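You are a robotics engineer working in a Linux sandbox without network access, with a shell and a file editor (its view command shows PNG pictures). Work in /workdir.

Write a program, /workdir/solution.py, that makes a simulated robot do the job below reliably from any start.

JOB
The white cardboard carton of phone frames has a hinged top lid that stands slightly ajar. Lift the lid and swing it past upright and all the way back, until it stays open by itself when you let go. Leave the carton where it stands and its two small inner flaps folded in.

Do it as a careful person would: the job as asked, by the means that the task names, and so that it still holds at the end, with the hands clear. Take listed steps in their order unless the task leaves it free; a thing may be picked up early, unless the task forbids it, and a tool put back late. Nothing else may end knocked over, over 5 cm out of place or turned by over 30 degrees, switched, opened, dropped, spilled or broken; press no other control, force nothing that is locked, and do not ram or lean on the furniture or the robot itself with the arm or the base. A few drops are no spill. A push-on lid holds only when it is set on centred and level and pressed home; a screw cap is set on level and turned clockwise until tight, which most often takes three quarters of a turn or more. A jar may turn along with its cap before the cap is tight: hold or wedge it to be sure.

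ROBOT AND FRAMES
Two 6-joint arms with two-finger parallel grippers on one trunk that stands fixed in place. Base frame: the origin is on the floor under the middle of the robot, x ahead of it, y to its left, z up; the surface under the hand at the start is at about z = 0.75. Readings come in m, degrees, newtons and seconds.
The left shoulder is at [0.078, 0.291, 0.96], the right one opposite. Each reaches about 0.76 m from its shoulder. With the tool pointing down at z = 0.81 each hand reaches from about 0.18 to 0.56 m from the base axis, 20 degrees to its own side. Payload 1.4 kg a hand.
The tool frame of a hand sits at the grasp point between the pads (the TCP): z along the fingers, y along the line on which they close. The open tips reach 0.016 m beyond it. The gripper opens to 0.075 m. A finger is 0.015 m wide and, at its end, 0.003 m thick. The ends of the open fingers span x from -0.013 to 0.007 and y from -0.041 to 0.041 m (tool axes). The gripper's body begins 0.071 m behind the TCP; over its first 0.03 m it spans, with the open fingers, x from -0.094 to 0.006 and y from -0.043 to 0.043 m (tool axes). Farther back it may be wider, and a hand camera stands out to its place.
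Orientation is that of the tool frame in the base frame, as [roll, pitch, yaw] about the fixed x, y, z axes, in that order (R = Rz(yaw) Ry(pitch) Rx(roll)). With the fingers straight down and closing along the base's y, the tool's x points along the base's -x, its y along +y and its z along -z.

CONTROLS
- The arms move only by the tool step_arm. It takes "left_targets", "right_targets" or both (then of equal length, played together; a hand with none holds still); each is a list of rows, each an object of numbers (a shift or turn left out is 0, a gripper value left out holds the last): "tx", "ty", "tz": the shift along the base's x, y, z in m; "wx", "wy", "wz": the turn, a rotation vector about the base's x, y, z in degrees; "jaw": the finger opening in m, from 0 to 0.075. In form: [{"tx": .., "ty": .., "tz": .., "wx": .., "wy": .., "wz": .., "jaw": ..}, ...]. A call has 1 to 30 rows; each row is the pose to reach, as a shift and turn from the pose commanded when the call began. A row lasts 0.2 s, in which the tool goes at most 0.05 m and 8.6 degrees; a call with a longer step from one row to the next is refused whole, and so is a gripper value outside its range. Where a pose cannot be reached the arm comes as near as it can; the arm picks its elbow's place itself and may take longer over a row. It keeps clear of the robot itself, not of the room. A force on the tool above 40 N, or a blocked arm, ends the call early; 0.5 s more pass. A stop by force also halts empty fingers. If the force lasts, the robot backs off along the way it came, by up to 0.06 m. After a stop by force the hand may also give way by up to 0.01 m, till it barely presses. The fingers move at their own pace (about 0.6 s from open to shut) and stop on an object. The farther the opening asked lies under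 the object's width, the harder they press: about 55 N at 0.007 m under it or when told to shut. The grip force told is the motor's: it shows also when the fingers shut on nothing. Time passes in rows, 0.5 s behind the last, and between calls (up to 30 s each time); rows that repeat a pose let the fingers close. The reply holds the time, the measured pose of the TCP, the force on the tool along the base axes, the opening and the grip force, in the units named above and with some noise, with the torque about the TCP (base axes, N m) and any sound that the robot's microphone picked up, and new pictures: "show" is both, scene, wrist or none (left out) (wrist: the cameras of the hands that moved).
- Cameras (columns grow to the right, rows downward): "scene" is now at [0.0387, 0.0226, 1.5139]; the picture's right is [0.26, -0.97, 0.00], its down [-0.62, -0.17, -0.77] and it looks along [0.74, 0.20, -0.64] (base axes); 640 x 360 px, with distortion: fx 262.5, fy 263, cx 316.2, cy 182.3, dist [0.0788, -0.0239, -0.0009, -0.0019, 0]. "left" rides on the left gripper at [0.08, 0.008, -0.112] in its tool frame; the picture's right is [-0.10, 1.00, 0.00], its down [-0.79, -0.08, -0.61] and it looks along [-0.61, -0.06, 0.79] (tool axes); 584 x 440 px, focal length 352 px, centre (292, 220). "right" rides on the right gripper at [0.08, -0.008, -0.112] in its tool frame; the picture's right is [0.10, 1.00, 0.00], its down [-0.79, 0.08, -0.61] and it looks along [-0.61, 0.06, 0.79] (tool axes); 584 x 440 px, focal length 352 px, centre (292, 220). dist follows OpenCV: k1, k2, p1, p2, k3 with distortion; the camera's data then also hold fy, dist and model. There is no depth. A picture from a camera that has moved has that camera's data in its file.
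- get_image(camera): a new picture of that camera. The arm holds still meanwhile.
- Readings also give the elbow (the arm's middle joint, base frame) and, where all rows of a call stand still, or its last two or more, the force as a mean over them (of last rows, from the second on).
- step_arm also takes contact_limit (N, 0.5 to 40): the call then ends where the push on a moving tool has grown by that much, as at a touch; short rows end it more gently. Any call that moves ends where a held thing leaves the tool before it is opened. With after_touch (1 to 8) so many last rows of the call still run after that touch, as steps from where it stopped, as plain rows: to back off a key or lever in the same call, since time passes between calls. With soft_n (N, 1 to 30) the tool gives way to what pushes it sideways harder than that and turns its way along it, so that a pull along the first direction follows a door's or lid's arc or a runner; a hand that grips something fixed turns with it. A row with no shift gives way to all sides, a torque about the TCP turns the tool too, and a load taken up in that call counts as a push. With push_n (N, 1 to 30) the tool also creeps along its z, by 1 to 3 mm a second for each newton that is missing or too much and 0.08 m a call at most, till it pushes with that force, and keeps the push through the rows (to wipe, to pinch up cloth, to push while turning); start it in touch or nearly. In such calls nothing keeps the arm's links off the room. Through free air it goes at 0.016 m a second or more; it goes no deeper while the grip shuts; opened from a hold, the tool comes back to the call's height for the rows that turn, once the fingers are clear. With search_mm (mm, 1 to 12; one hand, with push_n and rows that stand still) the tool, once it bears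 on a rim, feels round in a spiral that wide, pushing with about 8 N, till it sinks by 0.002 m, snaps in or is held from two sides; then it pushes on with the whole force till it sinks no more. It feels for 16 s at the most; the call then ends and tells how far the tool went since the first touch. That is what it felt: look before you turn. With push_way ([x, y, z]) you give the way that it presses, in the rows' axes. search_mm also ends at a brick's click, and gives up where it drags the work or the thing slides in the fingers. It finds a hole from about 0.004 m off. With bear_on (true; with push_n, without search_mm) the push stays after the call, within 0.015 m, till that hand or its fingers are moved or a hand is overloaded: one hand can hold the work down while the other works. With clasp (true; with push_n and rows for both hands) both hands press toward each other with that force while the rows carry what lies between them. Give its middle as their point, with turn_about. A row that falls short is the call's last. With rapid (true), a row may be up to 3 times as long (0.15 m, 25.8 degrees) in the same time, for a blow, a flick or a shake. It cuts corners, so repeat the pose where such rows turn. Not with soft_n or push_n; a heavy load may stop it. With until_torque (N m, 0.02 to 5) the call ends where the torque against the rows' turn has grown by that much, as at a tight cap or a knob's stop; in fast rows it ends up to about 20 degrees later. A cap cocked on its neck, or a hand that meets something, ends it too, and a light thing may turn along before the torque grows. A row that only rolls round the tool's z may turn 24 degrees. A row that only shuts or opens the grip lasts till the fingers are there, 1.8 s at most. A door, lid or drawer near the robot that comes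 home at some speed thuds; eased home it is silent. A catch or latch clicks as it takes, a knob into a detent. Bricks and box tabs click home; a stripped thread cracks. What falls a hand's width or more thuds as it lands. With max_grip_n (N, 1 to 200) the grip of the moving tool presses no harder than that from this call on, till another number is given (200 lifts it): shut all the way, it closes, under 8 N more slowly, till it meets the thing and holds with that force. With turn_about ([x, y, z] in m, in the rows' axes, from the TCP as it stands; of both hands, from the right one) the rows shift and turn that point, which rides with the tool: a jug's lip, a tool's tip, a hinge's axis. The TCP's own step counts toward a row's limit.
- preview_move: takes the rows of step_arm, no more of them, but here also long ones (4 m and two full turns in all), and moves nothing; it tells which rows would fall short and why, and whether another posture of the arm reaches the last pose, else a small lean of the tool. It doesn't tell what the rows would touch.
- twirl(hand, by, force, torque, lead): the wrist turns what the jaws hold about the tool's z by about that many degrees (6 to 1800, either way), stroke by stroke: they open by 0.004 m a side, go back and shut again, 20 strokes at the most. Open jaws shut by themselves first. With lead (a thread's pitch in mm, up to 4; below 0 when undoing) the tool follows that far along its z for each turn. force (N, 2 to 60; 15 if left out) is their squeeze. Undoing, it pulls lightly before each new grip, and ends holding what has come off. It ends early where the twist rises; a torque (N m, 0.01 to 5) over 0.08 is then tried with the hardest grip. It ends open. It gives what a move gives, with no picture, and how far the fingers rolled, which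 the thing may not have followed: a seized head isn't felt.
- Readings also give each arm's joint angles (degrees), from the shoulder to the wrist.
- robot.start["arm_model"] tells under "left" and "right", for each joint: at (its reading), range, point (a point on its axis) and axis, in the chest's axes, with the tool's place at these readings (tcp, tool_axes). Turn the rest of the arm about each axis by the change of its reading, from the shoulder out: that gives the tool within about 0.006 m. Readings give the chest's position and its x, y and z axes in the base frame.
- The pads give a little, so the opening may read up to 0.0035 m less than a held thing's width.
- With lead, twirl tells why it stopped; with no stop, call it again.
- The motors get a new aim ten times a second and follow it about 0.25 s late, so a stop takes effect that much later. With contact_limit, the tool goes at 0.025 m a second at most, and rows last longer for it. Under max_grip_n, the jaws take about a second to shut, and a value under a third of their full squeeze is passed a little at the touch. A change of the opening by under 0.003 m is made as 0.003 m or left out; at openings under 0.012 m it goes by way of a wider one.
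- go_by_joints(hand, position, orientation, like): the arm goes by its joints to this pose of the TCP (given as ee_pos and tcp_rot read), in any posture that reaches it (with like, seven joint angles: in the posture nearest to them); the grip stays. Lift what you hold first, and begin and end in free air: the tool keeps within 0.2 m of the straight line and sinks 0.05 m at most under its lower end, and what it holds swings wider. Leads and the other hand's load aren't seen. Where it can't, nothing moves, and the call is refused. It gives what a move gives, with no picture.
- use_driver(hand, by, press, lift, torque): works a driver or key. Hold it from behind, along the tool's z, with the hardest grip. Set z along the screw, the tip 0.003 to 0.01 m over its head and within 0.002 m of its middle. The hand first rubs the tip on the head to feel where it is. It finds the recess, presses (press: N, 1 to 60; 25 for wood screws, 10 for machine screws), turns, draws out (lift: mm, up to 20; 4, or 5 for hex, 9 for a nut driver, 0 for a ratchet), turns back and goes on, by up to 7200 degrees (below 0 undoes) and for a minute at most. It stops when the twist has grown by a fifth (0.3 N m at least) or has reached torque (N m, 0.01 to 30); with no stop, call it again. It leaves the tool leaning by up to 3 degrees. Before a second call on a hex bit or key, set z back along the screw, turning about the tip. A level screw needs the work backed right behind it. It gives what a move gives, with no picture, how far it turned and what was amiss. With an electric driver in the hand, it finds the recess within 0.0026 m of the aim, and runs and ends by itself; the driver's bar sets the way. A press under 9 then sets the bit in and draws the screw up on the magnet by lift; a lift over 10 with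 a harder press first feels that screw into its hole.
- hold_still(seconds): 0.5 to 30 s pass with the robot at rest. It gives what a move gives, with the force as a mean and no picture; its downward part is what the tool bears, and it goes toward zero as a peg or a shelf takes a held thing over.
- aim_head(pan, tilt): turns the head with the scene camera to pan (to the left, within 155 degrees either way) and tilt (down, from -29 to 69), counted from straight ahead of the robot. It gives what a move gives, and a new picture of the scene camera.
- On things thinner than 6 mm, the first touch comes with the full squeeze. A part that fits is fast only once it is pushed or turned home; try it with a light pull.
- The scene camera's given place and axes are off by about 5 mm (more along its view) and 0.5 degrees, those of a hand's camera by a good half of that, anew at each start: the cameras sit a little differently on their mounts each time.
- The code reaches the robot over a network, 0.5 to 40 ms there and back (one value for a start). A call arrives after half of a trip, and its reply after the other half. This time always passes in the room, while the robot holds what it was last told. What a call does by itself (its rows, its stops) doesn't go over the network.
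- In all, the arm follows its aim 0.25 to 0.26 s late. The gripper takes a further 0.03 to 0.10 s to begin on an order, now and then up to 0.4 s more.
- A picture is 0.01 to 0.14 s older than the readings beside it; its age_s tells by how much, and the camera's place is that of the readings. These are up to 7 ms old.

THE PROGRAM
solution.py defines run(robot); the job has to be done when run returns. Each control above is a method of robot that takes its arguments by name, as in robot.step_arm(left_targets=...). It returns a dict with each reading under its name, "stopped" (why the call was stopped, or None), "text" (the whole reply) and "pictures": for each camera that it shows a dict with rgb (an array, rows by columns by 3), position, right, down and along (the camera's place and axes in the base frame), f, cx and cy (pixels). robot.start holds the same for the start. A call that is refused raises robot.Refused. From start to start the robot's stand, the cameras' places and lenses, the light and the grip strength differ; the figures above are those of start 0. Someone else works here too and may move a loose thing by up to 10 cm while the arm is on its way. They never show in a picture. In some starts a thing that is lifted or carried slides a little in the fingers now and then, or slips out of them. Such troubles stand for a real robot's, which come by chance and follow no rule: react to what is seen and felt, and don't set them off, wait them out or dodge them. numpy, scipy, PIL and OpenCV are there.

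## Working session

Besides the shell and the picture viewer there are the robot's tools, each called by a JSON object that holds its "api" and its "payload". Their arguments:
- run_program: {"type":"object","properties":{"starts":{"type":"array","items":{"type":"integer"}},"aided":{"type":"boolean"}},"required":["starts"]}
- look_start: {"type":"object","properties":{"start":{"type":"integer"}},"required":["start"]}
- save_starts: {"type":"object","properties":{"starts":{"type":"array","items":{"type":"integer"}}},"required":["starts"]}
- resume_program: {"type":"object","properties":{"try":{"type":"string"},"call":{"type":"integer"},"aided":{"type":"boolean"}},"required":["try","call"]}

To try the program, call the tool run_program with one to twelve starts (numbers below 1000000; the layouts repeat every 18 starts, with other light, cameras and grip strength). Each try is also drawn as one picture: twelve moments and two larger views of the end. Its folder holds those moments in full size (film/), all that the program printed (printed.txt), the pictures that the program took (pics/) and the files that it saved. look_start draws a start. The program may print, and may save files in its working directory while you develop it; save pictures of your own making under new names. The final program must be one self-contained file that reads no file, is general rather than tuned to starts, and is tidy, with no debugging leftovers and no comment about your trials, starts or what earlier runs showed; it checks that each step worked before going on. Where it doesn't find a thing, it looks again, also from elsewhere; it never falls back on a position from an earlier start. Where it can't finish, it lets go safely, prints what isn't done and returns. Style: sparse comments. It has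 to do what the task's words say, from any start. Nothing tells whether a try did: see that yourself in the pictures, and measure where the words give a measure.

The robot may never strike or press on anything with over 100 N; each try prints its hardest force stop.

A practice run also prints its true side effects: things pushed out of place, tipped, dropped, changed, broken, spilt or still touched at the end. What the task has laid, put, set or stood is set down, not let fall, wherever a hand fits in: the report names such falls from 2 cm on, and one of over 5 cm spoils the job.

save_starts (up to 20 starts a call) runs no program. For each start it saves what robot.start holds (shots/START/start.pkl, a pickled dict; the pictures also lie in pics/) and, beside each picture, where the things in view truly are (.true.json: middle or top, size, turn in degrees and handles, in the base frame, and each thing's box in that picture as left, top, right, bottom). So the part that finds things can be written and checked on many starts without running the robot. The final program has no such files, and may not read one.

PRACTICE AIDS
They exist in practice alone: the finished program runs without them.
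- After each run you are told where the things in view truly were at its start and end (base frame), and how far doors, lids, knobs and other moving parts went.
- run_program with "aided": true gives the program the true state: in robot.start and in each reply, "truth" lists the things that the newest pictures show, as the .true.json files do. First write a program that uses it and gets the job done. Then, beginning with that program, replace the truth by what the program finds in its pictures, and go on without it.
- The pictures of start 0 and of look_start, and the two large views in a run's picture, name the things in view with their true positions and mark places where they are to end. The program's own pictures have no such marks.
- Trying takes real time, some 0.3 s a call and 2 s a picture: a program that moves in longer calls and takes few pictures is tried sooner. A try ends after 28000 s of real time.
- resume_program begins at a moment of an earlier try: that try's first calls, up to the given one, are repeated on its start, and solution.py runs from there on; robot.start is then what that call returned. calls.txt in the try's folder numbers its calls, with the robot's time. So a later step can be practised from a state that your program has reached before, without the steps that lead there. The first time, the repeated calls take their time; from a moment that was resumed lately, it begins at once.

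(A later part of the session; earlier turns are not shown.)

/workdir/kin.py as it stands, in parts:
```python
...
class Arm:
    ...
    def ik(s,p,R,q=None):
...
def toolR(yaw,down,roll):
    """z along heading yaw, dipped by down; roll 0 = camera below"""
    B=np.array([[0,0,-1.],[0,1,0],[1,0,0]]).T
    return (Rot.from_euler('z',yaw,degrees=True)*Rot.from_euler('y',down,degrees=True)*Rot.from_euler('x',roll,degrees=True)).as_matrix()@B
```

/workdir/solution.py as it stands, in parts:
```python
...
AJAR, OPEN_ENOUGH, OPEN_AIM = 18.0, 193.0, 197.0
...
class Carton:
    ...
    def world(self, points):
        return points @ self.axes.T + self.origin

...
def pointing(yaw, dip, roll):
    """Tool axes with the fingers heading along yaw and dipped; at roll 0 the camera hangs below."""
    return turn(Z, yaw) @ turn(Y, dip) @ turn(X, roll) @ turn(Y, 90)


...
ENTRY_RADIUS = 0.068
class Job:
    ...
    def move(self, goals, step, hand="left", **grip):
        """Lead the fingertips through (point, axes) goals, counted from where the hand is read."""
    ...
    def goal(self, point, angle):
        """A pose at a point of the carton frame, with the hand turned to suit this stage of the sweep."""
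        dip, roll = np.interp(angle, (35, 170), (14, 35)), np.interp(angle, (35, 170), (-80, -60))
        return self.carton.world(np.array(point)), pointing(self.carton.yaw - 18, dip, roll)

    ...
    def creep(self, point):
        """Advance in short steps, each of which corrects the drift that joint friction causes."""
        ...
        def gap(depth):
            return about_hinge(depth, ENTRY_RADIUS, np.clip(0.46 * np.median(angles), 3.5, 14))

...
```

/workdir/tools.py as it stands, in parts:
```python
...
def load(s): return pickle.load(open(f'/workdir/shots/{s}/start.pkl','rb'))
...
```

```bash
cd /workdir && cat > t6.py <<'E'
import pickle,sys,numpy as np
from scipy.spatial.transform import Rotation as Rot
np.set_printoptions(precision=1,suppress=True,linewidth=200)
for r in sys.argv[2:]:
    L=pickle.load(open(f'runs/{r}/log.pkl','rb'))
    C=None; print(r)
    for i,(n,rep) in enumerate(L[:int(sys.argv[1])]):
        if n=='note':
            if rep['tag']=='look':
                tip=last
                s=rep['seen']; loc=(tip-s['origin'])@s['axes']
                C=dict(origin=tip-rep['carton']['axes']@loc,axes=rep['carton']['axes'])
                print(i,'  LOOK',loc*1000,rep['lid'])
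            continue
        if 'left_ee_pos' in rep:
            R=Rot.from_euler('xyz',rep['left_tcp_rot'],degrees=True).as_matrix()
            last=np.array(rep['left_ee_pos'])+R@[0,0,.015]
            T={t['name']:t for t in (rep.get('truth') or [])}
            if C is not None: print(i,n,((last-C['origin'])@C['axes'])*1000,rep['left_tcp_rot'],rep['left_wrist_force'],T.get('carton lid',{}).get('now'))
E
python3 t6.py 34 008_start3 008_start16 008_start2 007_start0 007_start1; ls runs/008_start16 runs/008_start16/pics | head -60
```

```text
008_start3
6   LOOK [-93.   46.4  93.6] 18.0
7 step_arm [-56.2  68.3  30.3] [-104.9, 10.2, -112.1] [-1.5, -0.2, 2.7] 18.0
9   LOOK [-50.3  64.   29.9] 18.5
10 step_arm [-28.7  67.3  17.2] [-104.4, 9.9, -111.9] [-3.2, -0.2, 3.0] 18.0
11 step_arm [-23.4  67.2  10.9] [-104.0, 9.4, -111.7] [-2.5, -0.2, 2.9] 18.0
12 step_arm [-17.7  67.6  14.1] [-103.6, 9.5, -111.9] [-2.6, 0.2, 2.6] 18.0
14   LOOK [-17.3  67.1  14.2] 19.0
15 step_arm [-11.6  67.6  14. ] [-103.7, 9.6, -111.8] [-2.3, -1.9, 3.0] 18.0
16 step_arm [-7.  67.  10.3] [-104.7, 9.9, -112.0] [-3.7, 0.9, 3.1] 18.0
17 step_arm [-1.6 68.7 10.8] [-104.2, 9.9, -111.8] [-2.4, 0.2, 4.0] 18.0
18 step_arm [ 3.  67.3 12.5] [-104.1, 9.9, -111.8] [-3.2, 0.4, 3.1] 17.8
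19 step_arm [ 5.7 67.7  8.1] [-105.2, 9.5, -112.6] [-2.0, 0.3, 3.3] 15.1
20 step_arm [ 8.3 67.5  7.4] [-104.9, 9.3, -112.3] [-4.3, 0.9, 1.9] 14.4
21 step_arm [ 8.5 67.4  7. ] [-104.9, 9.4, -112.2] [-5.0, 2.0, 2.7] 14.1
22 step_arm [ 8.9 67.8  7.2] [-104.9, 9.5, -112.2] [-7.1, 1.7, 1.2] 14.2
23 step_arm [10.4 68.2  8.2] [-104.8, 9.7, -112.1] [-4.9, 0.9, 0.0] 14.6
25   LOOK [ 3.5 66.3  6.3] 13.0
26 step_arm [-40.9  67.9 122. ] [-102.1, 10.4, -110.6] [0.2, 0.9, -2.5] 22.6
27 step_arm [-40.9  67.9 122.1] [-102.1, 10.4, -110.6] [0.2, -0.1, -2.6] 22.6
28 step_arm [-97.2 166.3 116.4] [-115.8, 18.0, -108.3] [5.9, -2.2, -0.4] 22.6
29 aim_head [-97.2 166.2 116.3] [-115.8, 18.0, -108.3] [3.1, -1.3, -1.3] 22.6
31 step_arm [-89.1  49.3  93.2] [-128.5, 24.0, -130.9] [-2.6, 1.8, 0.5] 22.6
33   LOOK [-93.5  50.7  96.1] 22.5
008_start16
6   LOOK [-95.2  45.8  93.8] 18.0
7 step_arm [-56.8  67.9  28.4] [-105.3, 10.1, -110.7] [-2.2, 0.0, 2.3] 18.0
9   LOOK [-52.2  62.3  27.4] 19.5
10 step_arm [-26.7  68.7  19.8] [-103.7, 9.5, -110.3] [-3.2, -0.2, 3.8] 18.0
11 step_arm [-22.8  66.8  12.2] [-104.0, 9.7, -110.6] [-2.4, 0.6, 2.6] 18.0
12 step_arm [-17.   66.5  13.3] [-104.0, 9.6, -110.5] [-2.7, 0.8, 1.1] 18.0
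14   LOOK [-16.6  65.4  13.5] 19.0
15 step_arm [-10.8  68.1  14.1] [-103.9, 9.7, -110.3] [-3.3, 0.1, 1.4] 18.0
16 step_arm [-4.6 68.2 12.6] [-104.3, 9.6, -110.6] [-4.3, 1.9, 3.0] 18.0
17 step_arm [-0.4 68.  11.3] [-104.3, 9.6, -110.7] [-4.0, 2.1, 2.8] 18.0
18 step_arm [ 4.5 66.9 10.9] [-104.0, 9.8, -110.6] [-2.9, 1.1, 2.8] 18.0
19 step_arm [ 8.9 67.6 10.7] [-104.4, 9.8, -110.5] [-4.4, 0.2, -0.8] 17.2
20 step_arm [ 9.7 67.6  9.2] [-104.9, 9.7, -110.8] [-0.5, -0.1, -0.6] 16.1
22   LOOK [ 8.6 67.3  9.4] 17.5
23 step_arm [17.2 47.  13.7] [-107.5, 10.2, -111.5] [-4.2, 2.5, -2.5] 20.9
25   LOOK [13.2 52.  10.9] 19.5
26 step_arm [-43.8  49.4 124. ] [-105.7, 10.8, -111.3] [1.1, 0.3, -2.2] 41.4
27 step_arm [-43.8  49.4 124.1] [-105.7, 10.8, -111.3] [0.8, 0.9, -3.4] 41.4
28 step_arm [-134.9  223.8  118.4] [-114.9, 18.0, -107.8] [3.1, -0.8, -0.7] 41.4
29 aim_head [-134.9  223.8  118.4] [-115.0, 18.0, -107.8] [3.5, -1.3, 0.5] 41.4
33 step_arm [-97.2  44.7  94.4] [-128.8, 23.8, -126.2] [-1.2, 0.3, -0.2] 41.4
008_start2
6   LOOK [-109.6   42.4  105.7] 18.0
7 step_arm [-56.3  67.   29.3] [-105.0, 10.0, -112.5] [-3.1, 1.1, 1.3] 18.0
9   LOOK [-54.   65.1  28.6] 19.0
10 step_arm [-27.3  67.4  18.4] [-103.9, 9.7, -112.1] [-3.7, 0.6, 2.3] 18.0
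11 step_arm [-22.2  67.4  11.3] [-104.1, 9.6, -112.4] [-3.9, 0.6, -0.6] 18.0
12 step_arm [-16.8  67.1  16. ] [-103.4, 9.5, -112.4] [-3.1, 0.3, 2.4] 18.0
13 step_arm [-17.3  67.9  11.5] [-104.4, 9.6, -112.1] [-1.8, 0.6, 2.4] 18.0
15   LOOK [-17.   69.   11.6] 19.0
16 step_arm [-12.3  67.6  11.3] [-104.3, 9.7, -112.4] [-6.3, 0.6, 3.9] 18.0
17 step_arm [-7.9 67.4 11.9] [-104.1, 9.7, -112.4] [-4.8, 2.0, 2.9] 18.0
18 step_arm [-2.4 68.1 11.8] [-104.1, 9.6, -112.3] [-3.3, 0.7, 2.4] 18.0
19 step_arm [ 2.6 66.9 12.2] [-104.0, 9.6, -112.3] [-4.9, 1.5, 2.7] 18.0
20 step_arm [ 7.2 68.  10.6] [-104.7, 9.8, -112.3] [-3.5, 0.4, 2.0] 19.2
21 step_arm [10.3 67.4  9.2] [-104.5, 9.8, -112.2] [-4.3, 0.3, 1.5] 20.8
23   LOOK [10.3 66.6  9.3] 22.5
24 step_arm [20.9 46.1 22.6] [-106.4, 10.3, -113.1] [1.3, 0.0, -2.8] 35.6
26   LOOK [22.3 47.8 22.1] 37.0
27 step_arm [27.6 -9.1 60.6] [-114.6, 18.0, -117.9] [-1.8, 0.9, -0.7] 105.1
28 step_arm [ 27.2 -39.4  52.6] [-120.8, 21.3, -122.1] [-5.9, 4.2, 0.0] 132.7
29 step_arm [ 26.7 -57.5  16.8] [-128.0, 23.9, -127.4] [-5.2, 4.1, 0.7] 169.5
30 step_arm [-51.6 -42.3  22.1] [-125.2, 22.2, -124.9] [4.4, -2.4, -2.0] 175.4
32   LOOK [-50.2 -43.   17.9] 177.0
33 step_arm [ 26.9 -57.8  20.2] [-126.6, 24.0, -126.7] [-5.0, 2.8, 1.1] 175.4
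007_start0
runs/008_start16:
calls.txt
film
film.png
fit006.jpg
fit009.jpg
fit014.jpg
fit022.jpg
fit025.jpg
fit035.jpg
fit038.jpg
fit046.jpg
fit055.jpg
fit060.jpg
fit072.jpg
fit075.jpg
fit083.jpg
fit088.jpg
fit100.jpg
fit103.jpg
fit111.jpg
fit116.jpg
log.pkl
notes.txt
pics
printed.txt
solution.py

runs/008_start16/pics:
000_left.json
000_left.png
000_right.json
000_right.png
000_scene.json
000_scene.png
004_scene.json
004_scene.png
006_left.json
006_left.png
009_left.json
009_left.png
013_left.json
013_left.png
021_left.json
021_left.png
024_left.json
024_left.png
029_scene.json
029_scene.png
032_left.json
032_left.png
034_left.json
034_left.png
043_left.json
043_left.png
052_left.json
052_left.png
057_left.json
057_left.png
061_scene.jsonTraceback (most recent call last):
  File "/workdir/t6.py", line 13, in <module>
    print(i,'  LOOK',loc*1000,rep['lid'])
                              ~~~^^^^^^^
KeyError: 'lid'
```

```bash
cd /workdir && python3 - <<'E'
import cv2,numpy as np
ims=[cv2.imread(p) for p in ['runs/008_start3/fit014.jpg','runs/008_start3/fit025.jpg','runs/008_start16/fit022.jpg','runs/008_start16/fit025.jpg','runs/008_start2/fit023.jpg','runs/008_start2/fit026.jpg']]
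ims=[cv2.resize(i[70:290,150:450],None,fx=2,fy=2,interpolation=cv2.INTER_CUBIC) for i in ims]
cv2.imwrite('pics/z.png',np.vstack([np.hstack(ims[:3]),np.hstack(ims[3:])]))
E
```

```text
(no output)
```

View /workdir/pics/z.png

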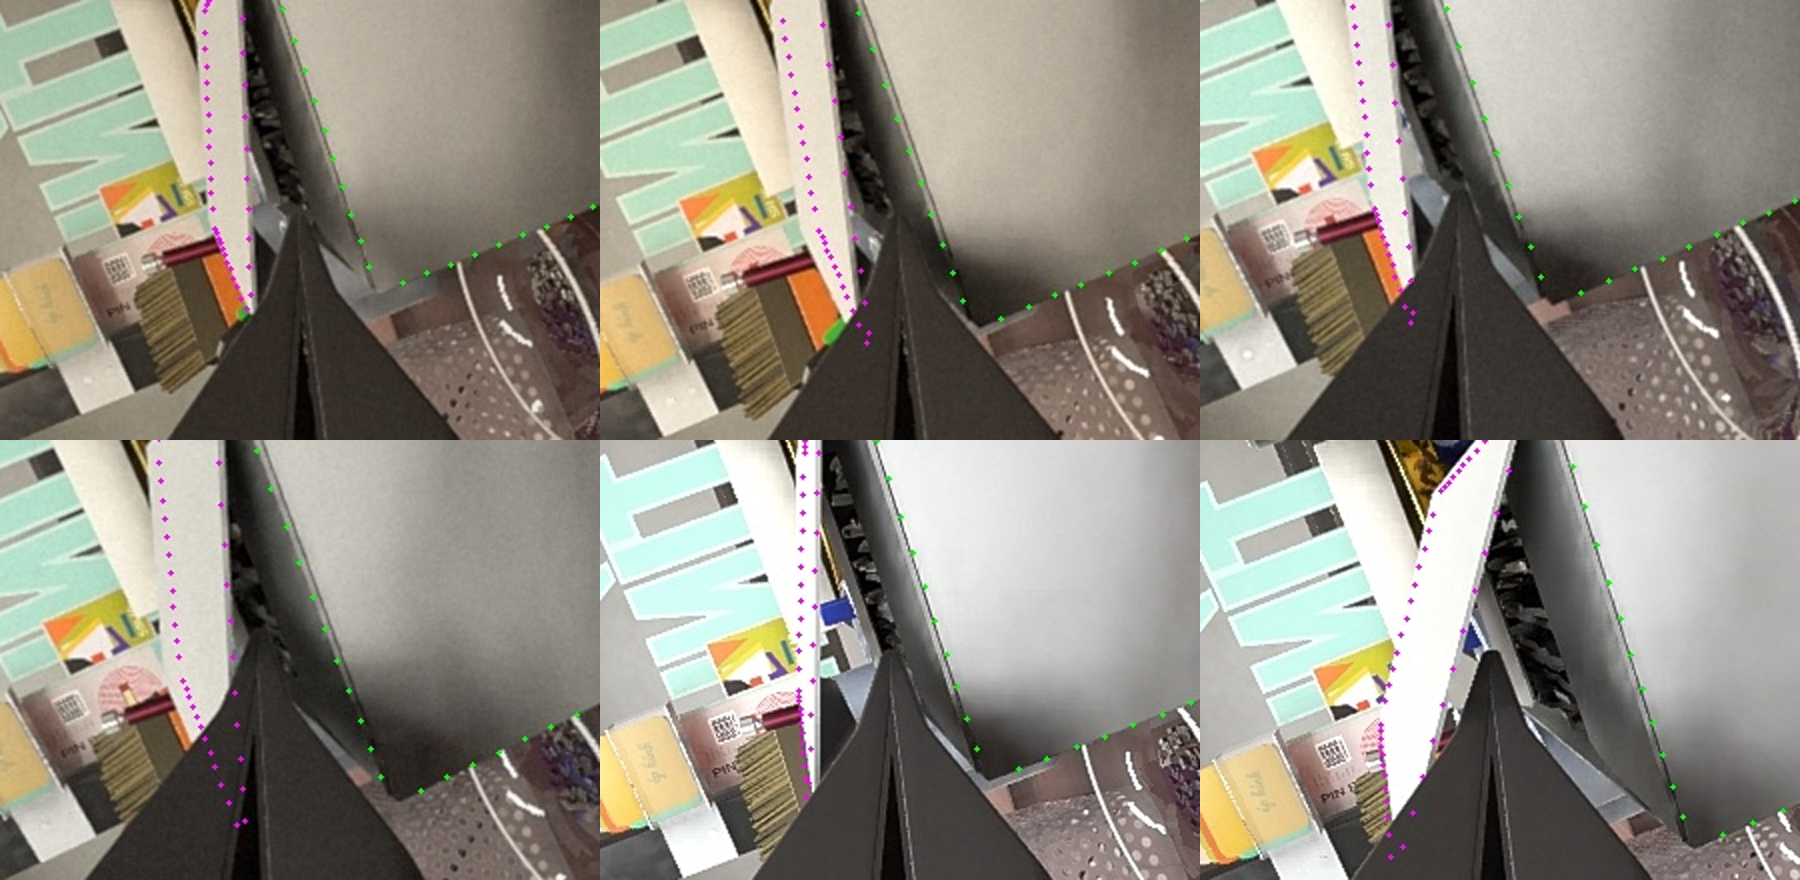

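```bash
cd /workdir && cat tools.py kin.py && python3 - <<'E'
import cv2,numpy as np
ims=[cv2.imread(f'shots/{s}/pics/000_left.png') for s in (0,1,2,3,11,16)]
print([None if i is None else i.shape for i in ims])
cv2.imwrite('pics/z.png',np.vstack([np.hstack(ims[:3]),np.hstack(ims[3:])]))
E
```

```text
import pickle,json,numpy as np,cv2
def load(s): return pickle.load(open(f'/workdir/shots/{s}/start.pkl','rb'))
def truth(s,c='scene'):
    out={}
    for cc in ['scene','left','right']:
        for th in json.load(open(f'/workdir/shots/{s}/pics/000_{cc}.true.json'))['things']:
            if cc==c: out[th['name']]=th
            else: out.setdefault(th['name'],th)
    return out
import numpy as np
from scipy.spatial.transform import Rotation as Rot
from scipy.optimize import least_squares
class Arm:
    def __init__(s,start,side):
        m=start['arm_model'][side]
        s.q0=np.array(m['at']); s.pt=np.array(m['point']); s.ax=np.array(m['axis']); s.rng=np.array(m['range'])
        s.p0=np.array(m['tcp']); s.R0=np.array(m['tool_axes']).T
        s.R0=Rot.from_matrix(s.R0).as_matrix()
        s.c=np.array(start['chest position'])
        s.idx=[0,1,3,4,5,6]
    def fk(s,q,pts=False):
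        R=np.eye(3); t=np.zeros(3); P=[]
        for i in range(7):
            P.append(R@s.pt[i]+t+s.c)
            if i==2: continue
            Ri=Rot.from_rotvec(s.ax[i]/np.linalg.norm(s.ax[i])*np.radians(q[i]-s.q0[i])).as_matrix()
            t=R@(s.pt[i]-Ri@s.pt[i])+t; R=R@Ri
        if pts: return np.array(P)
        return R@s.p0+t+s.c, R@s.R0
    def ik(s,p,R,q=None):
        q=np.array(s.q0 if q is None else q,float)
        def full(x):
            qq=np.zeros(7); qq[s.idx]=x; return qq
        def f(x):
            pp,RR=s.fk(full(x))
            return np.r_[(pp-p)*1000,Rot.from_matrix(RR@R.T).as_rotvec()*200]
        lo,hi=s.rng[s.idx,0],s.rng[s.idx,1]
        r=least_squares(f,np.clip(q[s.idx],lo+.01,hi-.01),bounds=(lo,hi))
        return full(r.x),np.linalg.norm(r.fun[:3]),np.linalg.norm(r.fun[3:])/200*57.3
def toolR(yaw,down,roll):
    """z along heading yaw, dipped by down; roll 0 = camera below"""
    B=np.array([[0,0,-1.],[0,1,0],[1,0,0]]).T
    return (Rot.from_euler('z',yaw,degrees=True)*Rot.from_euler('y',down,degrees=True)*Rot.from_euler('x',roll,degrees=True)).as_matrix()@B
[(440, 584, 3), (440, 584, 3), (440, 584, 3), (440, 584, 3), (440, 584, 3), (440, 584, 3)]
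```

View /workdir/pics/z.png

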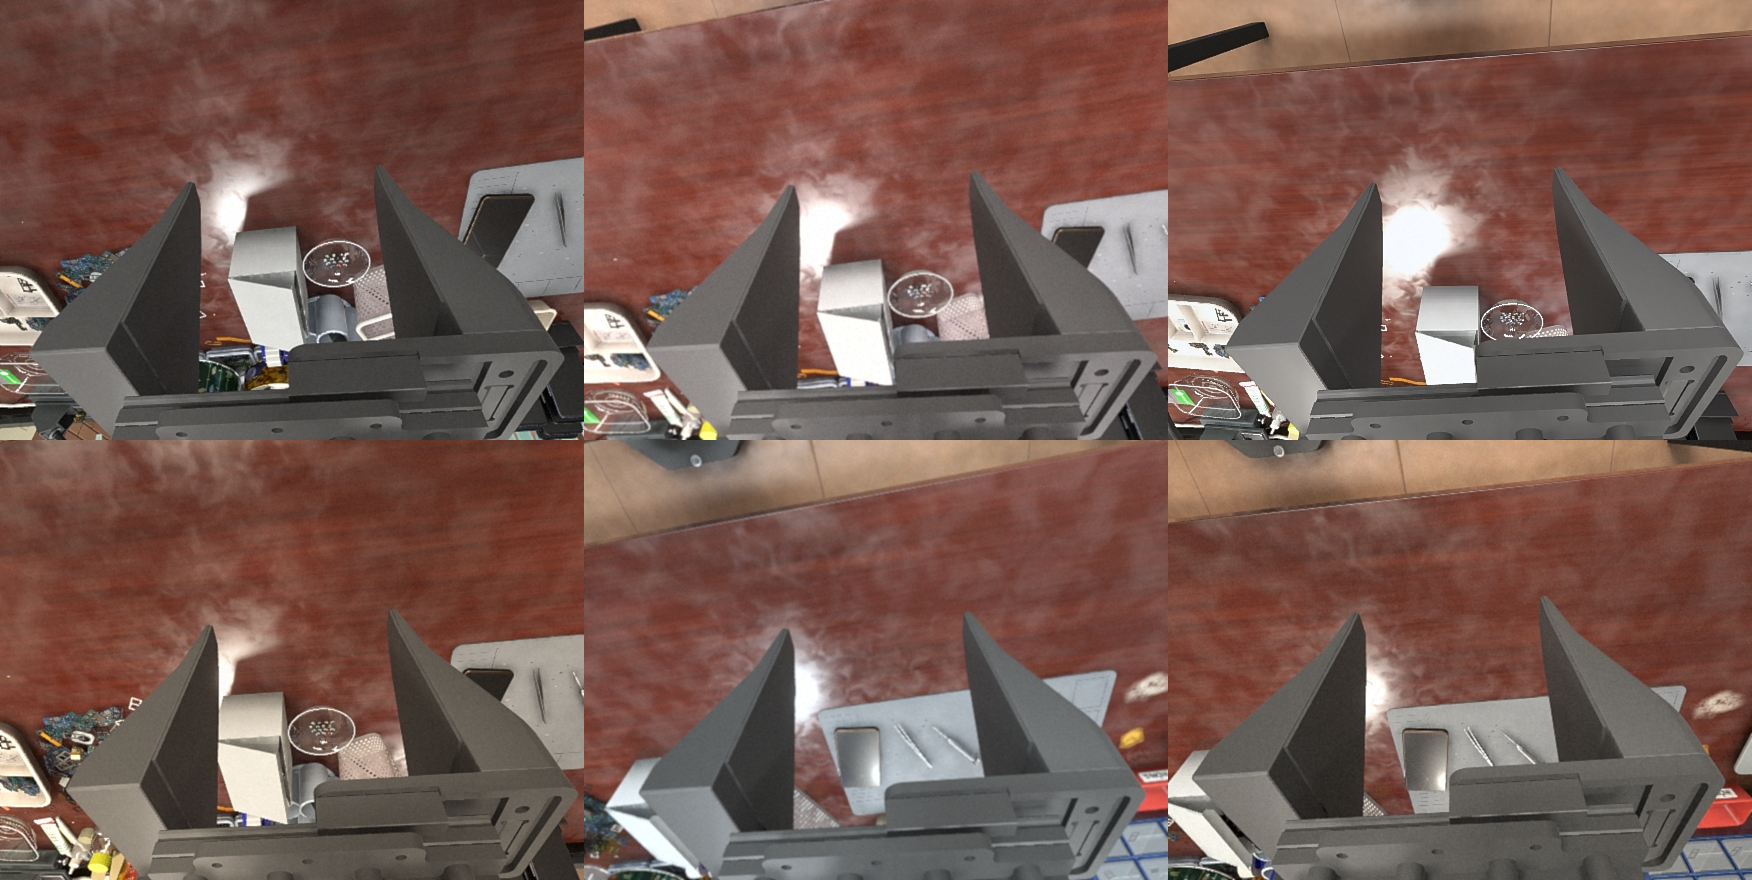

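```bash
cd /workdir && python3 - <<'E'
from tools import *
from scipy.spatial.transform import Rotation as Rot
outs=[]
for s in (1,2,3):
    st=load(s); p=st['pictures']['left']
    R=Rot.from_euler('xyz',st['left_tcp_rot'],degrees=True).as_matrix(); t=np.array(st['left_ee_pos'])
    cam=(np.array(p['position'])-t)@R; A=np.array([p['right'],p['down'],p['along']])@R
    print(s,p['f'],p['cx'],p['cy'],p.get('dist'),cam.round(4),A.round(3).tolist(),st['left_gripper_width'])
    row=[]
    for y in (-0.0375,0.0375):
        xs,zs=np.meshgrid(np.arange(-0.07,0.02,0.0002),np.arange(0.03,-0.07,-0.0002))
        P=np.stack([xs,np.full_like(xs,y),zs],-1); c=(P-cam)@A.T
        px=(c[...,:2]/c[...,2:]*p['f']+[p['cx'],p['cy']]).astype(np.float32)
        im=cv2.remap(np.ascontiguousarray(p['rgb'][...,::-1]),px,None,cv2.INTER_CUBIC)
        im=np.clip(im.astype(int)*2,0,255).astype(np.uint8)
        for k in range(0,500,50): cv2.line(im,(0,k),(450,k),(0,160,0) if k!=150 else (0,255,255),1)
        for k in range(0,450,50): cv2.line(im,(k,0),(k,500),(0,160,0) if k!=350 else (0,255,255),1)
        row.append(im)
    outs.append(np.vstack(row))
cv2.imwrite('pics/z.png',np.hstack(outs))
E
```

```text
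1 352.1 292.0 220.0 None [ 0.0795  0.0073 -0.1118] [[-0.096, 0.995, 0.001], [-0.786, -0.075, -0.613], [-0.61, -0.06, 0.79]] 0.0751
2 352.1 292.0 220.0 None [ 0.0797  0.0072 -0.1123] [[-0.098, 0.995, -0.001], [-0.788, -0.078, -0.611], [-0.608, -0.059, 0.792]] 0.075
3 352.1 292.0 220.0 None [ 0.0806  0.007  -0.1116] [[-0.099, 0.995, -0.002], [-0.787, -0.079, -0.611], [-0.608, -0.059, 0.792]] 0.0752
```

View /workdir/pics/z.png

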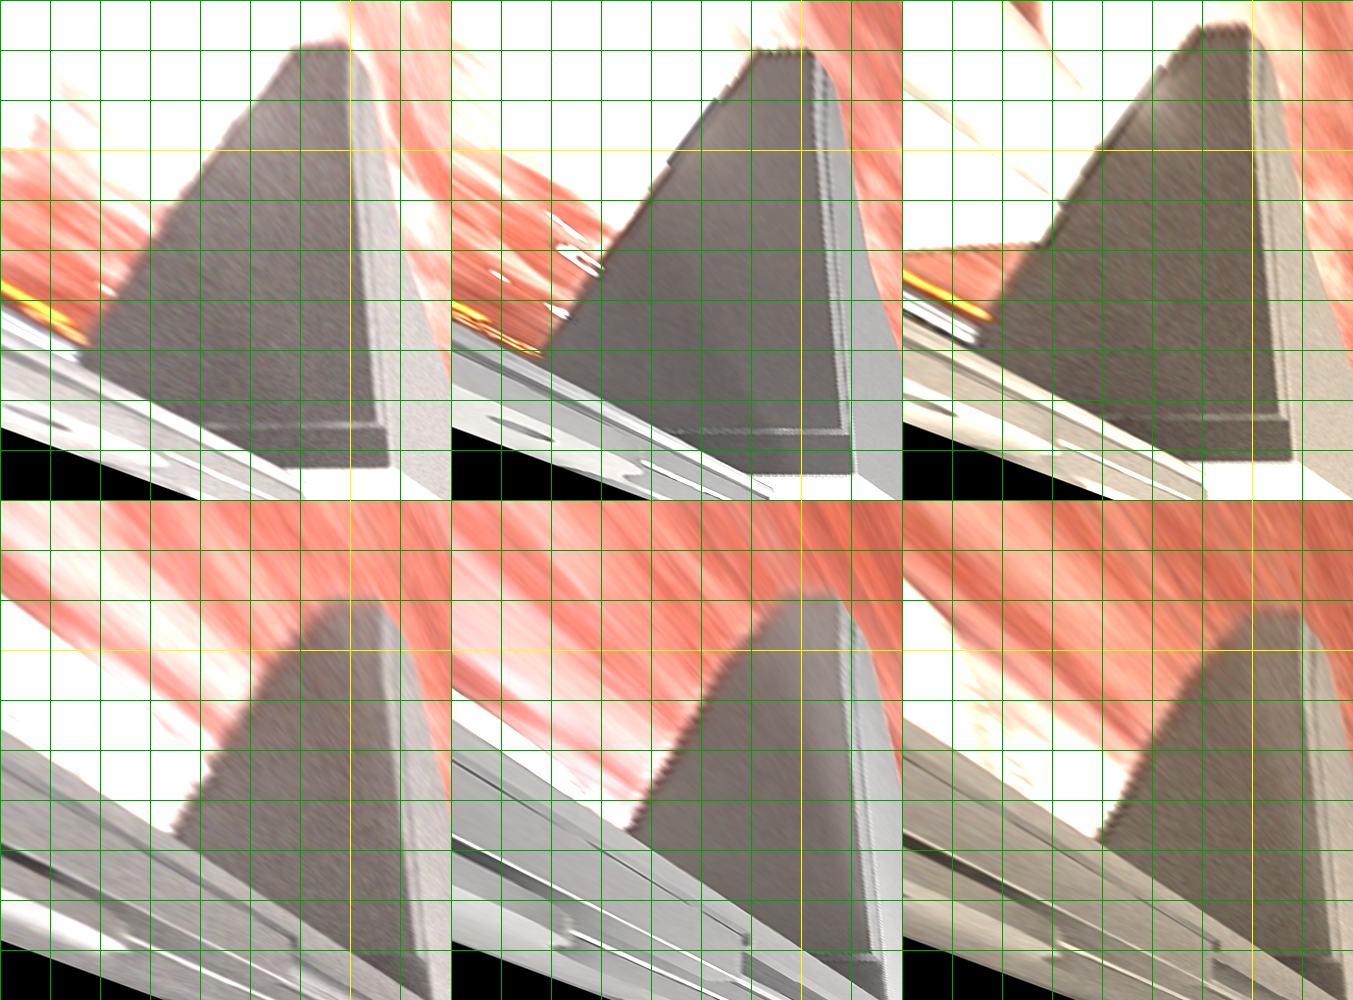

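```bash
cd /workdir && cat > t7.py <<'E'
from kin import *; from tools import *
np.set_printoptions(precision=1,suppress=True,linewidth=200)
st=load(0)
for side in ('left','right'):
    A=Arm(st,side); print(side,A.rng.tolist())
    for org in ((0.541,0.048),(0.591,-0.002),(0.50,-0.05),(0.66,0.1)):
        for yaw in (-18,-8,0,8,16):
            out=[]
            q=None
            for (u,v,w,dip,roll) in ((-0.1,0.04,0.11,35,-60),(-0.03,0.064,0.012,14,-80),(0.011,0.064,0.012,14,-80),(0.026,0,0.056,22,-72),(0.026,-0.058,-0.016,35,-60)):
                R=toolR(yaw,dip,roll); p=np.array([org[0]+u,org[1]+v,0.835+w])-R@[0,0,.015]
                best=None
                for q0 in ([q] if q is not None else [])+[A.q0,[-30,40,0,90,-20,50,60],[30,40,0,90,-20,120,60]]:
                    r=A.ik(p,R,q0)
                    if best is None or r[1]+r[2]<best[1]+best[2]-1e-3: best=r
                q=best[0]; m=np.minimum(q-A.rng[:,0],A.rng[:,1]-q)[A.idx]
                out.append(f'{best[1]:.0f}/{best[2]:.0f} m{m.min():.0f}(j{A.idx[m.argmin()]})')
                if u==0.011: qq=q
            print(org,yaw,out,qq)
E
python3 t7.py
```

```text
left [[-148.0, 173.0], [-88.0, 118.0], [0.0, 0.0], [2.0, 175.0], [-88.0, 88.0], [2.0, 178.0], [-118.0, 118.0]]
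(0.541, 0.048) -18 ['0/0 m42(j3)', '0/0 m10(j4)', '0/0 m17(j4)', '0/0 m44(j6)', '0/0 m51(j6)'] [ 15.3  42.5   0.  132.2 -70.7  87.4  79.3]
(0.541, 0.048) -8 ['0/0 m43(j3)', '0/0 m10(j4)', '0/0 m17(j4)', '0/0 m38(j6)', '0/0 m42(j6)'] [ 20.4  42.    0.  133.5 -71.2 102.   83. ]
(0.541, 0.048) 0 ['0/0 m36(j6)', '0/0 m12(j4)', '0/0 m18(j4)', '0/0 m33(j6)', '0/0 m35(j6)'] [ 24.5  41.9   0.  133.  -69.6 113.7  86.3]
(0.541, 0.048) 8 ['0/0 m27(j6)', '0/0 m17(j4)', '0/0 m22(j4)', '0/0 m27(j6)', '0/0 m27(j6)'] [ 28.4  42.    0.  131.1 -65.9 125.1  90.1]
(0.541, 0.048) 16 ['0/0 m16(j6)', '0/0 m21(j6)', '0/0 m23(j6)', '0/0 m19(j6)', '0/0 m17(j6)'] [ 31.9  42.4   0.  127.8 -59.8 136.   95. ]
(0.591, -0.002) -18 ['0/0 m51(j6)', '0/0 m22(j4)', '0/0 m28(j4)', '0/0 m43(j6)', '0/0 m49(j6)'] [ 20.2  48.5   0.  115.3 -59.9  92.1  80.5]
(0.591, -0.002) -8 ['0/0 m42(j6)', '0/0 m22(j4)', '0/0 m28(j4)', '0/0 m37(j6)', '0/0 m41(j6)'] [ 24.5  48.1   0.  116.  -59.6 106.   84.1]
(0.591, -0.002) 0 ['0/0 m34(j6)', '0/0 m25(j4)', '0/0 m30(j4)', '0/0 m32(j6)', '0/0 m34(j6)'] [ 27.9  48.3   0.  115.  -57.5 117.   87.3]
(0.591, -0.002) 8 ['0/0 m26(j6)', '0/0 m26(j6)', '0/0 m27(j6)', '0/0 m26(j6)', '0/0 m26(j6)'] [ 31.1  48.9   0.  112.4 -53.5 127.7  91.1]
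(0.591, -0.002) 16 ['0/0 m15(j6)', '0/0 m20(j6)', '0/0 m22(j6)', '0/0 m18(j6)', '0/0 m17(j6)'] [ 34.   49.9   0.  108.4 -47.  138.   96.1]
(0.5, -0.05) -18 ['0/0 m41(j6)', '0/0 m13(j4)', '0/0 m18(j4)', '0/0 m38(j6)', '0/0 m43(j6)'] [ 32.6  42.6   0.  131.6 -69.8 104.2  83.6]
(0.5, -0.05) -8 ['0/0 m30(j6)', '0/0 m16(j4)', '0/0 m21(j4)', '0/0 m31(j6)', '0/0 m34(j6)'] [ 37.6  42.6   0.  130.4 -67.  118.6  87.8]
(0.5, -0.05) 0 ['0/0 m21(j6)', '0/0 m22(j4)', '0/0 m26(j4)', '0/0 m25(j6)', '0/0 m25(j6)'] [ 41.2  42.8   0.  127.9 -62.4 129.8  92. ]
(0.5, -0.05) 8 ['0/0 m9(j6)', '0/0 m17(j6)', '0/0 m21(j6)', '0/0 m17(j6)', '0/0 m15(j6)'] [ 44.5  43.3   0.  124.  -55.1 140.3  97.5]
(0.5, -0.05) 16 ['3/2 m0(j6)', '0/0 m7(j6)', '0/0 m13(j6)', '0/0 m6(j6)', '0/0 m4(j6)'] [ 47.1  44.1   0.  118.5 -43.7 149.9 105.5]
(0.66, 0.1) -18 ['0/0 m61(j6)', '0/0 m29(j4)', '0/0 m37(j4)', '0/0 m48(j6)', '0/0 m57(j6)'] [  5.1  54.    0.  101.7 -51.4  77.5  76.8]
(0.66, 0.1) -8 ['0/0 m54(j6)', '0/0 m27(j4)', '0/0 m34(j4)', '0/0 m43(j6)', '0/0 m50(j6)'] [  8.8  52.7   0.  105.1 -53.8  90.8  80.2]
(0.66, 0.1) 0 ['0/0 m47(j6)', '0/0 m27(j4)', '0/0 m34(j4)', '0/0 m39(j6)', '0/0 m44(j6)'] [ 12.   52.2   0.  106.1 -54.  101.6  82.9]
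(0.66, 0.1) 8 ['0/0 m40(j6)', '0/0 m29(j4)', '0/0 m32(j6)', '0/0 m34(j6)', '0/0 m37(j6)'] [ 15.2  52.2   0.  105.6 -52.6 112.5  85.9]
(0.66, 0.1) 16 ['0/0 m32(j6)', '0/0 m28(j6)', '0/0 m29(j6)', '0/0 m28(j6)', '0/0 m29(j6)'] [ 18.3  52.8   0.  103.5 -49.5 123.1  89.4]
right [[-148.0, 173.0], [-88.0, 118.0], [0.0, 0.0], [2.0, 175.0], [-88.0, 88.0], [2.0, 178.0], [-118.0, 118.0]]
(0.541, 0.048) -18 ['3/1 m10(j4)', '1/0 m12(j3)', '7/3 m12(j3)', '0/0 m29(j5)', '0/0 m42(j5)'] [ 56.1  92.2   0.   13.8  20.3 157.6 -45.1]
(0.541, 0.048) -8 ['0/0 m38(j4)', '0/0 m24(j5)', '0/0 m27(j5)', '0/0 m37(j5)', '0/0 m49(j5)'] [ 55.8  77.    0.   46.4  -4.  150.5 -53.8]
(0.541, 0.048) 0 ['0/0 m43(j5)', '0/0 m32(j5)', '0/0 m35(j5)', '0/0 m44(j5)', '0/0 m55(j5)'] [ 55.1  69.7   0.   63.5 -19.6 142.7 -60.9]
(0.541, 0.048) 8 ['0/0 m48(j5)', '0/0 m40(j5)', '0/0 m44(j5)', '0/0 m52(j5)', '0/0 m62(j5)'] [ 53.9  65.    0.   74.9 -30.1 134.2 -66. ]
(0.541, 0.048) 16 ['0/0 m55(j5)', '0/0 m46(j4)', '0/0 m48(j6)', '0/0 m58(j6)', '0/0 m70(j5)'] [ 52.4  61.4   0.   83.6 -37.8 125.1 -69.9]
(0.591, -0.002) -18 ['0/0 m31(j4)', '0/0 m22(j5)', '1/0 m12(j3)', '0/0 m34(j5)', '0/0 m47(j5)'] [ 49.5  92.5   0.   13.8  16.2 153.5 -50.3]
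(0.591, -0.002) -8 ['0/0 m42(j5)', '0/0 m31(j5)', '0/0 m34(j5)', '0/0 m43(j5)', '0/0 m54(j5)'] [ 48.8  73.8   0.   54.6 -13.9 144.3 -59.7]
(0.591, -0.002) 0 ['0/0 m48(j5)', '0/0 m39(j5)', '0/0 m42(j5)', '0/0 m51(j5)', '0/0 m61(j5)'] [ 47.8  68.    0.   68.1 -25.8 135.9 -65.1]
(0.591, -0.002) 8 ['0/0 m54(j5)', '0/0 m48(j5)', '0/0 m49(j6)', '0/0 m59(j6)', '0/0 m68(j1)'] [ 46.3  63.9   0.   77.9 -34.2 127.  -69.2]
(0.591, -0.002) 16 ['0/0 m61(j5)', '0/0 m43(j4)', '0/0 m45(j6)', '0/0 m54(j6)', '0/0 m66(j6)'] [ 44.4  60.9   0.   85.4 -40.4 117.5 -72.5]
(0.5, -0.05) -18 ['0/0 m35(j5)', '0/0 m18(j5)', '0/0 m21(j5)', '0/0 m31(j5)', '0/0 m45(j5)'] [ 53.8  59.1   0.   81.4 -11.9 157.2 -43.6]
(0.5, -0.05) -8 ['0/0 m39(j5)', '0/0 m26(j5)', '0/0 m30(j5)', '0/0 m40(j5)', '0/0 m53(j5)'] [ 53.2  54.4   0.   95.4 -32.4 148.3 -56.2]
(0.5, -0.05) 0 ['0/0 m44(j5)', '0/0 m34(j5)', '0/0 m38(j5)', '0/0 m48(j5)', '0/0 m60(j3)'] [ 52.2  51.6   0.  103.8 -43.3 140.1 -62.7]
(0.5, -0.05) 8 ['0/0 m50(j5)', '0/0 m34(j4)', '0/0 m37(j4)', '0/0 m54(j4)', '0/0 m55(j3)'] [ 50.7  49.4   0.  110.8 -51.4 131.1 -67.4]
(0.5, -0.05) 16 ['0/0 m57(j5)', '0/0 m27(j4)', '0/0 m30(j4)', '0/0 m50(j4)', '0/0 m52(j3)'] [ 48.5  47.5   0.  116.6 -57.6 121.5 -71.2]
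(0.66, 0.1) -18 ['36/14 m12(j3)', '53/14 m12(j3)', '70/17 m12(j3)', '48/13 m12(j3)', '35/11 m12(j3)'] [ 49.6  94.5   0.   13.8  -1.3 139.7 -62.6]
(0.66, 0.1) -8 ['25/9 m12(j3)', '37/9 m12(j3)', '54/12 m12(j3)', '34/9 m12(j3)', '23/7 m12(j3)'] [ 48.9  94.7   0.   13.8  -2.4 133.7 -65.8]
(0.66, 0.1) 0 ['16/6 m12(j3)', '24/5 m12(j3)', '41/9 m12(j3)', '22/6 m12(j3)', '14/4 m12(j3)'] [ 48.2  94.8   0.   13.8  -3.2 128.5 -68.2]
(0.66, 0.1) 8 ['7/2 m12(j3)', '10/2 m12(j3)', '29/6 m12(j3)', '12/3 m12(j3)', '6/2 m12(j3)'] [ 47.3  94.9   0.   13.8  -3.7 122.9 -70.5]
(0.66, 0.1) 16 ['0/0 m21(j3)', '0/0 m26(j3)', '17/3 m12(j3)', '2/0 m12(j3)', '0/0 m23(j3)'] [ 46.1  94.9   0.   13.8  -4.  116.5 -72.7]
```

```bash
cd /workdir && cat > t3.py <<'E'
from kin import *; from tools import *
from scipy.spatial import cKDTree
np.set_printoptions(precision=3,suppress=True,linewidth=200)
pts=[]
for z in np.linspace(0.016,-0.071,88):
    h=np.interp(-z,[-0.016,0.025,0.06,0.071],[0.003,0.011,0.026,0.028]); x0=np.interp(-z,[-0.016,0.071],[-0.008,-0.07]); x1=np.interp(-z,[-.016,.071],[0.005,0.012])
    for x in np.linspace(x0,x1,24):
        for y in (-h,0,h): pts.append((x,y,z))
pts=np.array(pts)
tuck=np.array([(u,0.088,-h) for h in np.linspace(0,0.016,16) for u in np.linspace(0.001,0.08,70)])
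def table(name,RA,R_,D_,Y_,lag):
  print(name,'lag',lag)
  for th in (8.5,14,20,25,30,40,50,60,90,120,160,190):
    d=np.interp(th,[10,25,50],D_); r=np.interp(th,RA,R_)
    t=np.array([d,r*np.cos(np.radians(th)),0.0015+r*np.sin(np.radians(th))])
    if th<70: t[2]=max(t[2]-lag,0.009 if lag else 0)
    R=toolR(np.interp(th,[35,170],Y_),np.interp(th,[35,170],[14,35]),np.interp(th,[35,170],[-80,-60]))
    P=(pts-[0,0,0.015])@R.T+t
    dd=np.maximum(np.maximum([0,0,-.085]-P,P-[.16,.09,.0015]),0); clear=np.linalg.norm(dd,axis=1).min()
    m=(P[:,0]>0)&(np.hypot(P[:,1],P[:,2]-.0015)<0.09); ang=np.degrees(np.arctan2(P[m,2]-.0015,P[m,1]))%360; a=max(18,np.where(ang<300,ang,0).max())
    T=Rot.from_euler('x',a,degrees=True).apply(tuck)+[0,0,.0015]
    print('  ',th,'box clear',round(clear*1000),'lid at',round(a,1),'tuck clear',round(cKDTree(P).query(T)[0].min()*1000,1))
table('old',[10,35,120,170],[.068,.054,.054,.06],[.011,.015,.026],[-18,-18],0)
for lag in (0,0.013):
    table('new',[15,40,120,170],[.065,.054,.054,.06],[.010,.012,.026],[0,-18],lag)
E
python3 t3.py
```

```text
old lag 0
   8.5 box clear 6 lid at 18 tuck clear 0.2
   14 box clear 12 lid at 20.7 tuck clear 0.3
   20 box clear 17 lid at 27.5 tuck clear 0.0
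   25 box clear 21 lid at 33.3 tuck clear 0.2
   30 box clear 24 lid at 38.8 tuck clear 0.3
   40 box clear 31 lid at 49.3 tuck clear 0.4
   50 box clear 37 lid at 58.7 tuck clear 1.5
   60 box clear 43 lid at 67.2 tuck clear 3.3
   90 box clear 50 lid at 96.1 tuck clear 11.1
   120 box clear 50 lid at 125.4 tuck clear 16.4
   160 box clear 45 lid at 165.0 tuck clear 21.8
   190 box clear 24 lid at 193.9 tuck clear 22.4
new lag 0
   8.5 box clear 6 lid at 18 tuck clear 4.3
   14 box clear 12 lid at 21.8 tuck clear 3.5
   20 box clear 18 lid at 28.8 tuck clear 4.3
   25 box clear 22 lid at 34.7 tuck clear 5.4
   30 box clear 25 lid at 41.4 tuck clear 5.3
   40 box clear 31 lid at 54.1 tuck clear 8.2
   50 box clear 37 lid at 64.6 tuck clear 8.9
   60 box clear 43 lid at 72.8 tuck clear 9.3
   90 box clear 50 lid at 96.1 tuck clear 9.8
   120 box clear 50 lid at 125.6 tuck clear 14.3
   160 box clear 45 lid at 165.0 tuck clear 21.4
   190 box clear 24 lid at 193.9 tuck clear 22.4
new lag 0.013
   8.5 box clear 4 lid at 18 tuck clear 4.8
   14 box clear 4 lid at 18 tuck clear 5.3
   20 box clear 5 lid at 18 tuck clear 7.4
   25 box clear 9 lid at 22.9 tuck clear 8.9
   30 box clear 12 lid at 30.1 tuck clear 9.2
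   40 box clear 18 lid at 44.8 tuck clear 9.9
   50 box clear 24 lid at 58.2 tuck clear 13.0
   60 box clear 30 lid at 68.7 tuck clear 15.6
   90 box clear 50 lid at 96.1 tuck clear 9.8
   120 box clear 50 lid at 125.6 tuck clear 14.3
   160 box clear 45 lid at 165.0 tuck clear 21.4
   190 box clear 24 lid at 193.9 tuck clear 22.4
```

```bash
cd /workdir && sed -i '/^table(/,$d' t3.py && cat >> t3.py <<'E'
for lag in (0,0.013):
    table('new',[10,35,120,170],[.064,.052,.054,.06],[.010,.012,.024],[6,-18],lag)
E
python3 t3.py
```

```text
new lag 0
   8.5 box clear 6 lid at 18 tuck clear 7.1
   14 box clear 11 lid at 23.0 tuck clear 7.8
   20 box clear 16 lid at 30.4 tuck clear 9.3
   25 box clear 20 lid at 36.6 tuck clear 10.8
   30 box clear 23 lid at 43.7 tuck clear 11.5
   40 box clear 29 lid at 56.2 tuck clear 12.8
   50 box clear 36 lid at 66.6 tuck clear 13.1
   60 box clear 41 lid at 74.5 tuck clear 12.7
   90 box clear 49 lid at 96.6 tuck clear 11.5
   120 box clear 50 lid at 125.6 tuck clear 14.6
   160 box clear 45 lid at 165.1 tuck clear 21.2
   190 box clear 24 lid at 193.9 tuck clear 22.4
new lag 0.013
   8.5 box clear 4 lid at 18 tuck clear 7.6
   14 box clear 4 lid at 18 tuck clear 9.6
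   20 box clear 4 lid at 18 tuck clear 12.7
   25 box clear 7 lid at 23.8 tuck clear 14.6
   30 box clear 10 lid at 31.6 tuck clear 15.7
   40 box clear 16 lid at 46.8 tuck clear 15.9
   50 box clear 23 lid at 60.4 tuck clear 17.9
   60 box clear 28 lid at 70.6 tuck clear 19.8
   90 box clear 49 lid at 96.6 tuck clear 11.5
   120 box clear 50 lid at 125.6 tuck clear 14.6
   160 box clear 45 lid at 165.1 tuck clear 21.2
   190 box clear 24 lid at 193.9 tuck clear 22.4
```

```bash
cd /workdir && python3 - <<'E'
s=open('ctl.txt').read()
def rep(a,b):
    global s
    assert s.count(a)==1,a
    s=s.replace(a,b)
rep("ENTRY_RADIUS = 0.068","ENTRY_RADIUS, ENTRY_DEPTH = 0.063, 0.01")
rep("""        dip, roll = np.interp(angle, (35, 170), (14, 35)), np.interp(angle, (35, 170), (-80, -60))
        return self.carton.world(np.array(point)), pointing(self.carton.yaw - 18, dip, roll)
""","""        yaw, dip, roll = (np.interp(angle, (40, 170), ends) for ends in ((0, -18), (14, 35), (-80, -60)))
        return self.carton.world(np.array(point)), pointing(self.carton.yaw + yaw, dip, roll)
""")
rep("(ENTRY_RADIUS, 0.054, 0.054, 0.06)","(ENTRY_RADIUS, 0.052, 0.054, 0.06)")
rep("(0.012, 0.015, 0.026)","(ENTRY_DEPTH, 0.012, 0.025)")
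rep("self.creep(gap(0.011))","self.creep(gap(ENTRY_DEPTH))")
rep("""                    self.carton = found
""","""                    self.carton, self.lid = found, lid
""")
rep("""        self.move([self.goal((-0.10, 0.04, 0.11), 170)], 0.035)
""","""        across = np.interp(self.lid, (45, 170), (0.04, -0.02))
        self.move([self.goal((-0.10, across, 0.11), 170)], 0.035)
""")
rep("aim = OPEN_AIM - 1","aim = OPEN_AIM - 2")
open('ctl.txt','w').write(s)
E
cat vis.txt ctl.txt dev.txt > solution.py
```

```text
(no output)
```

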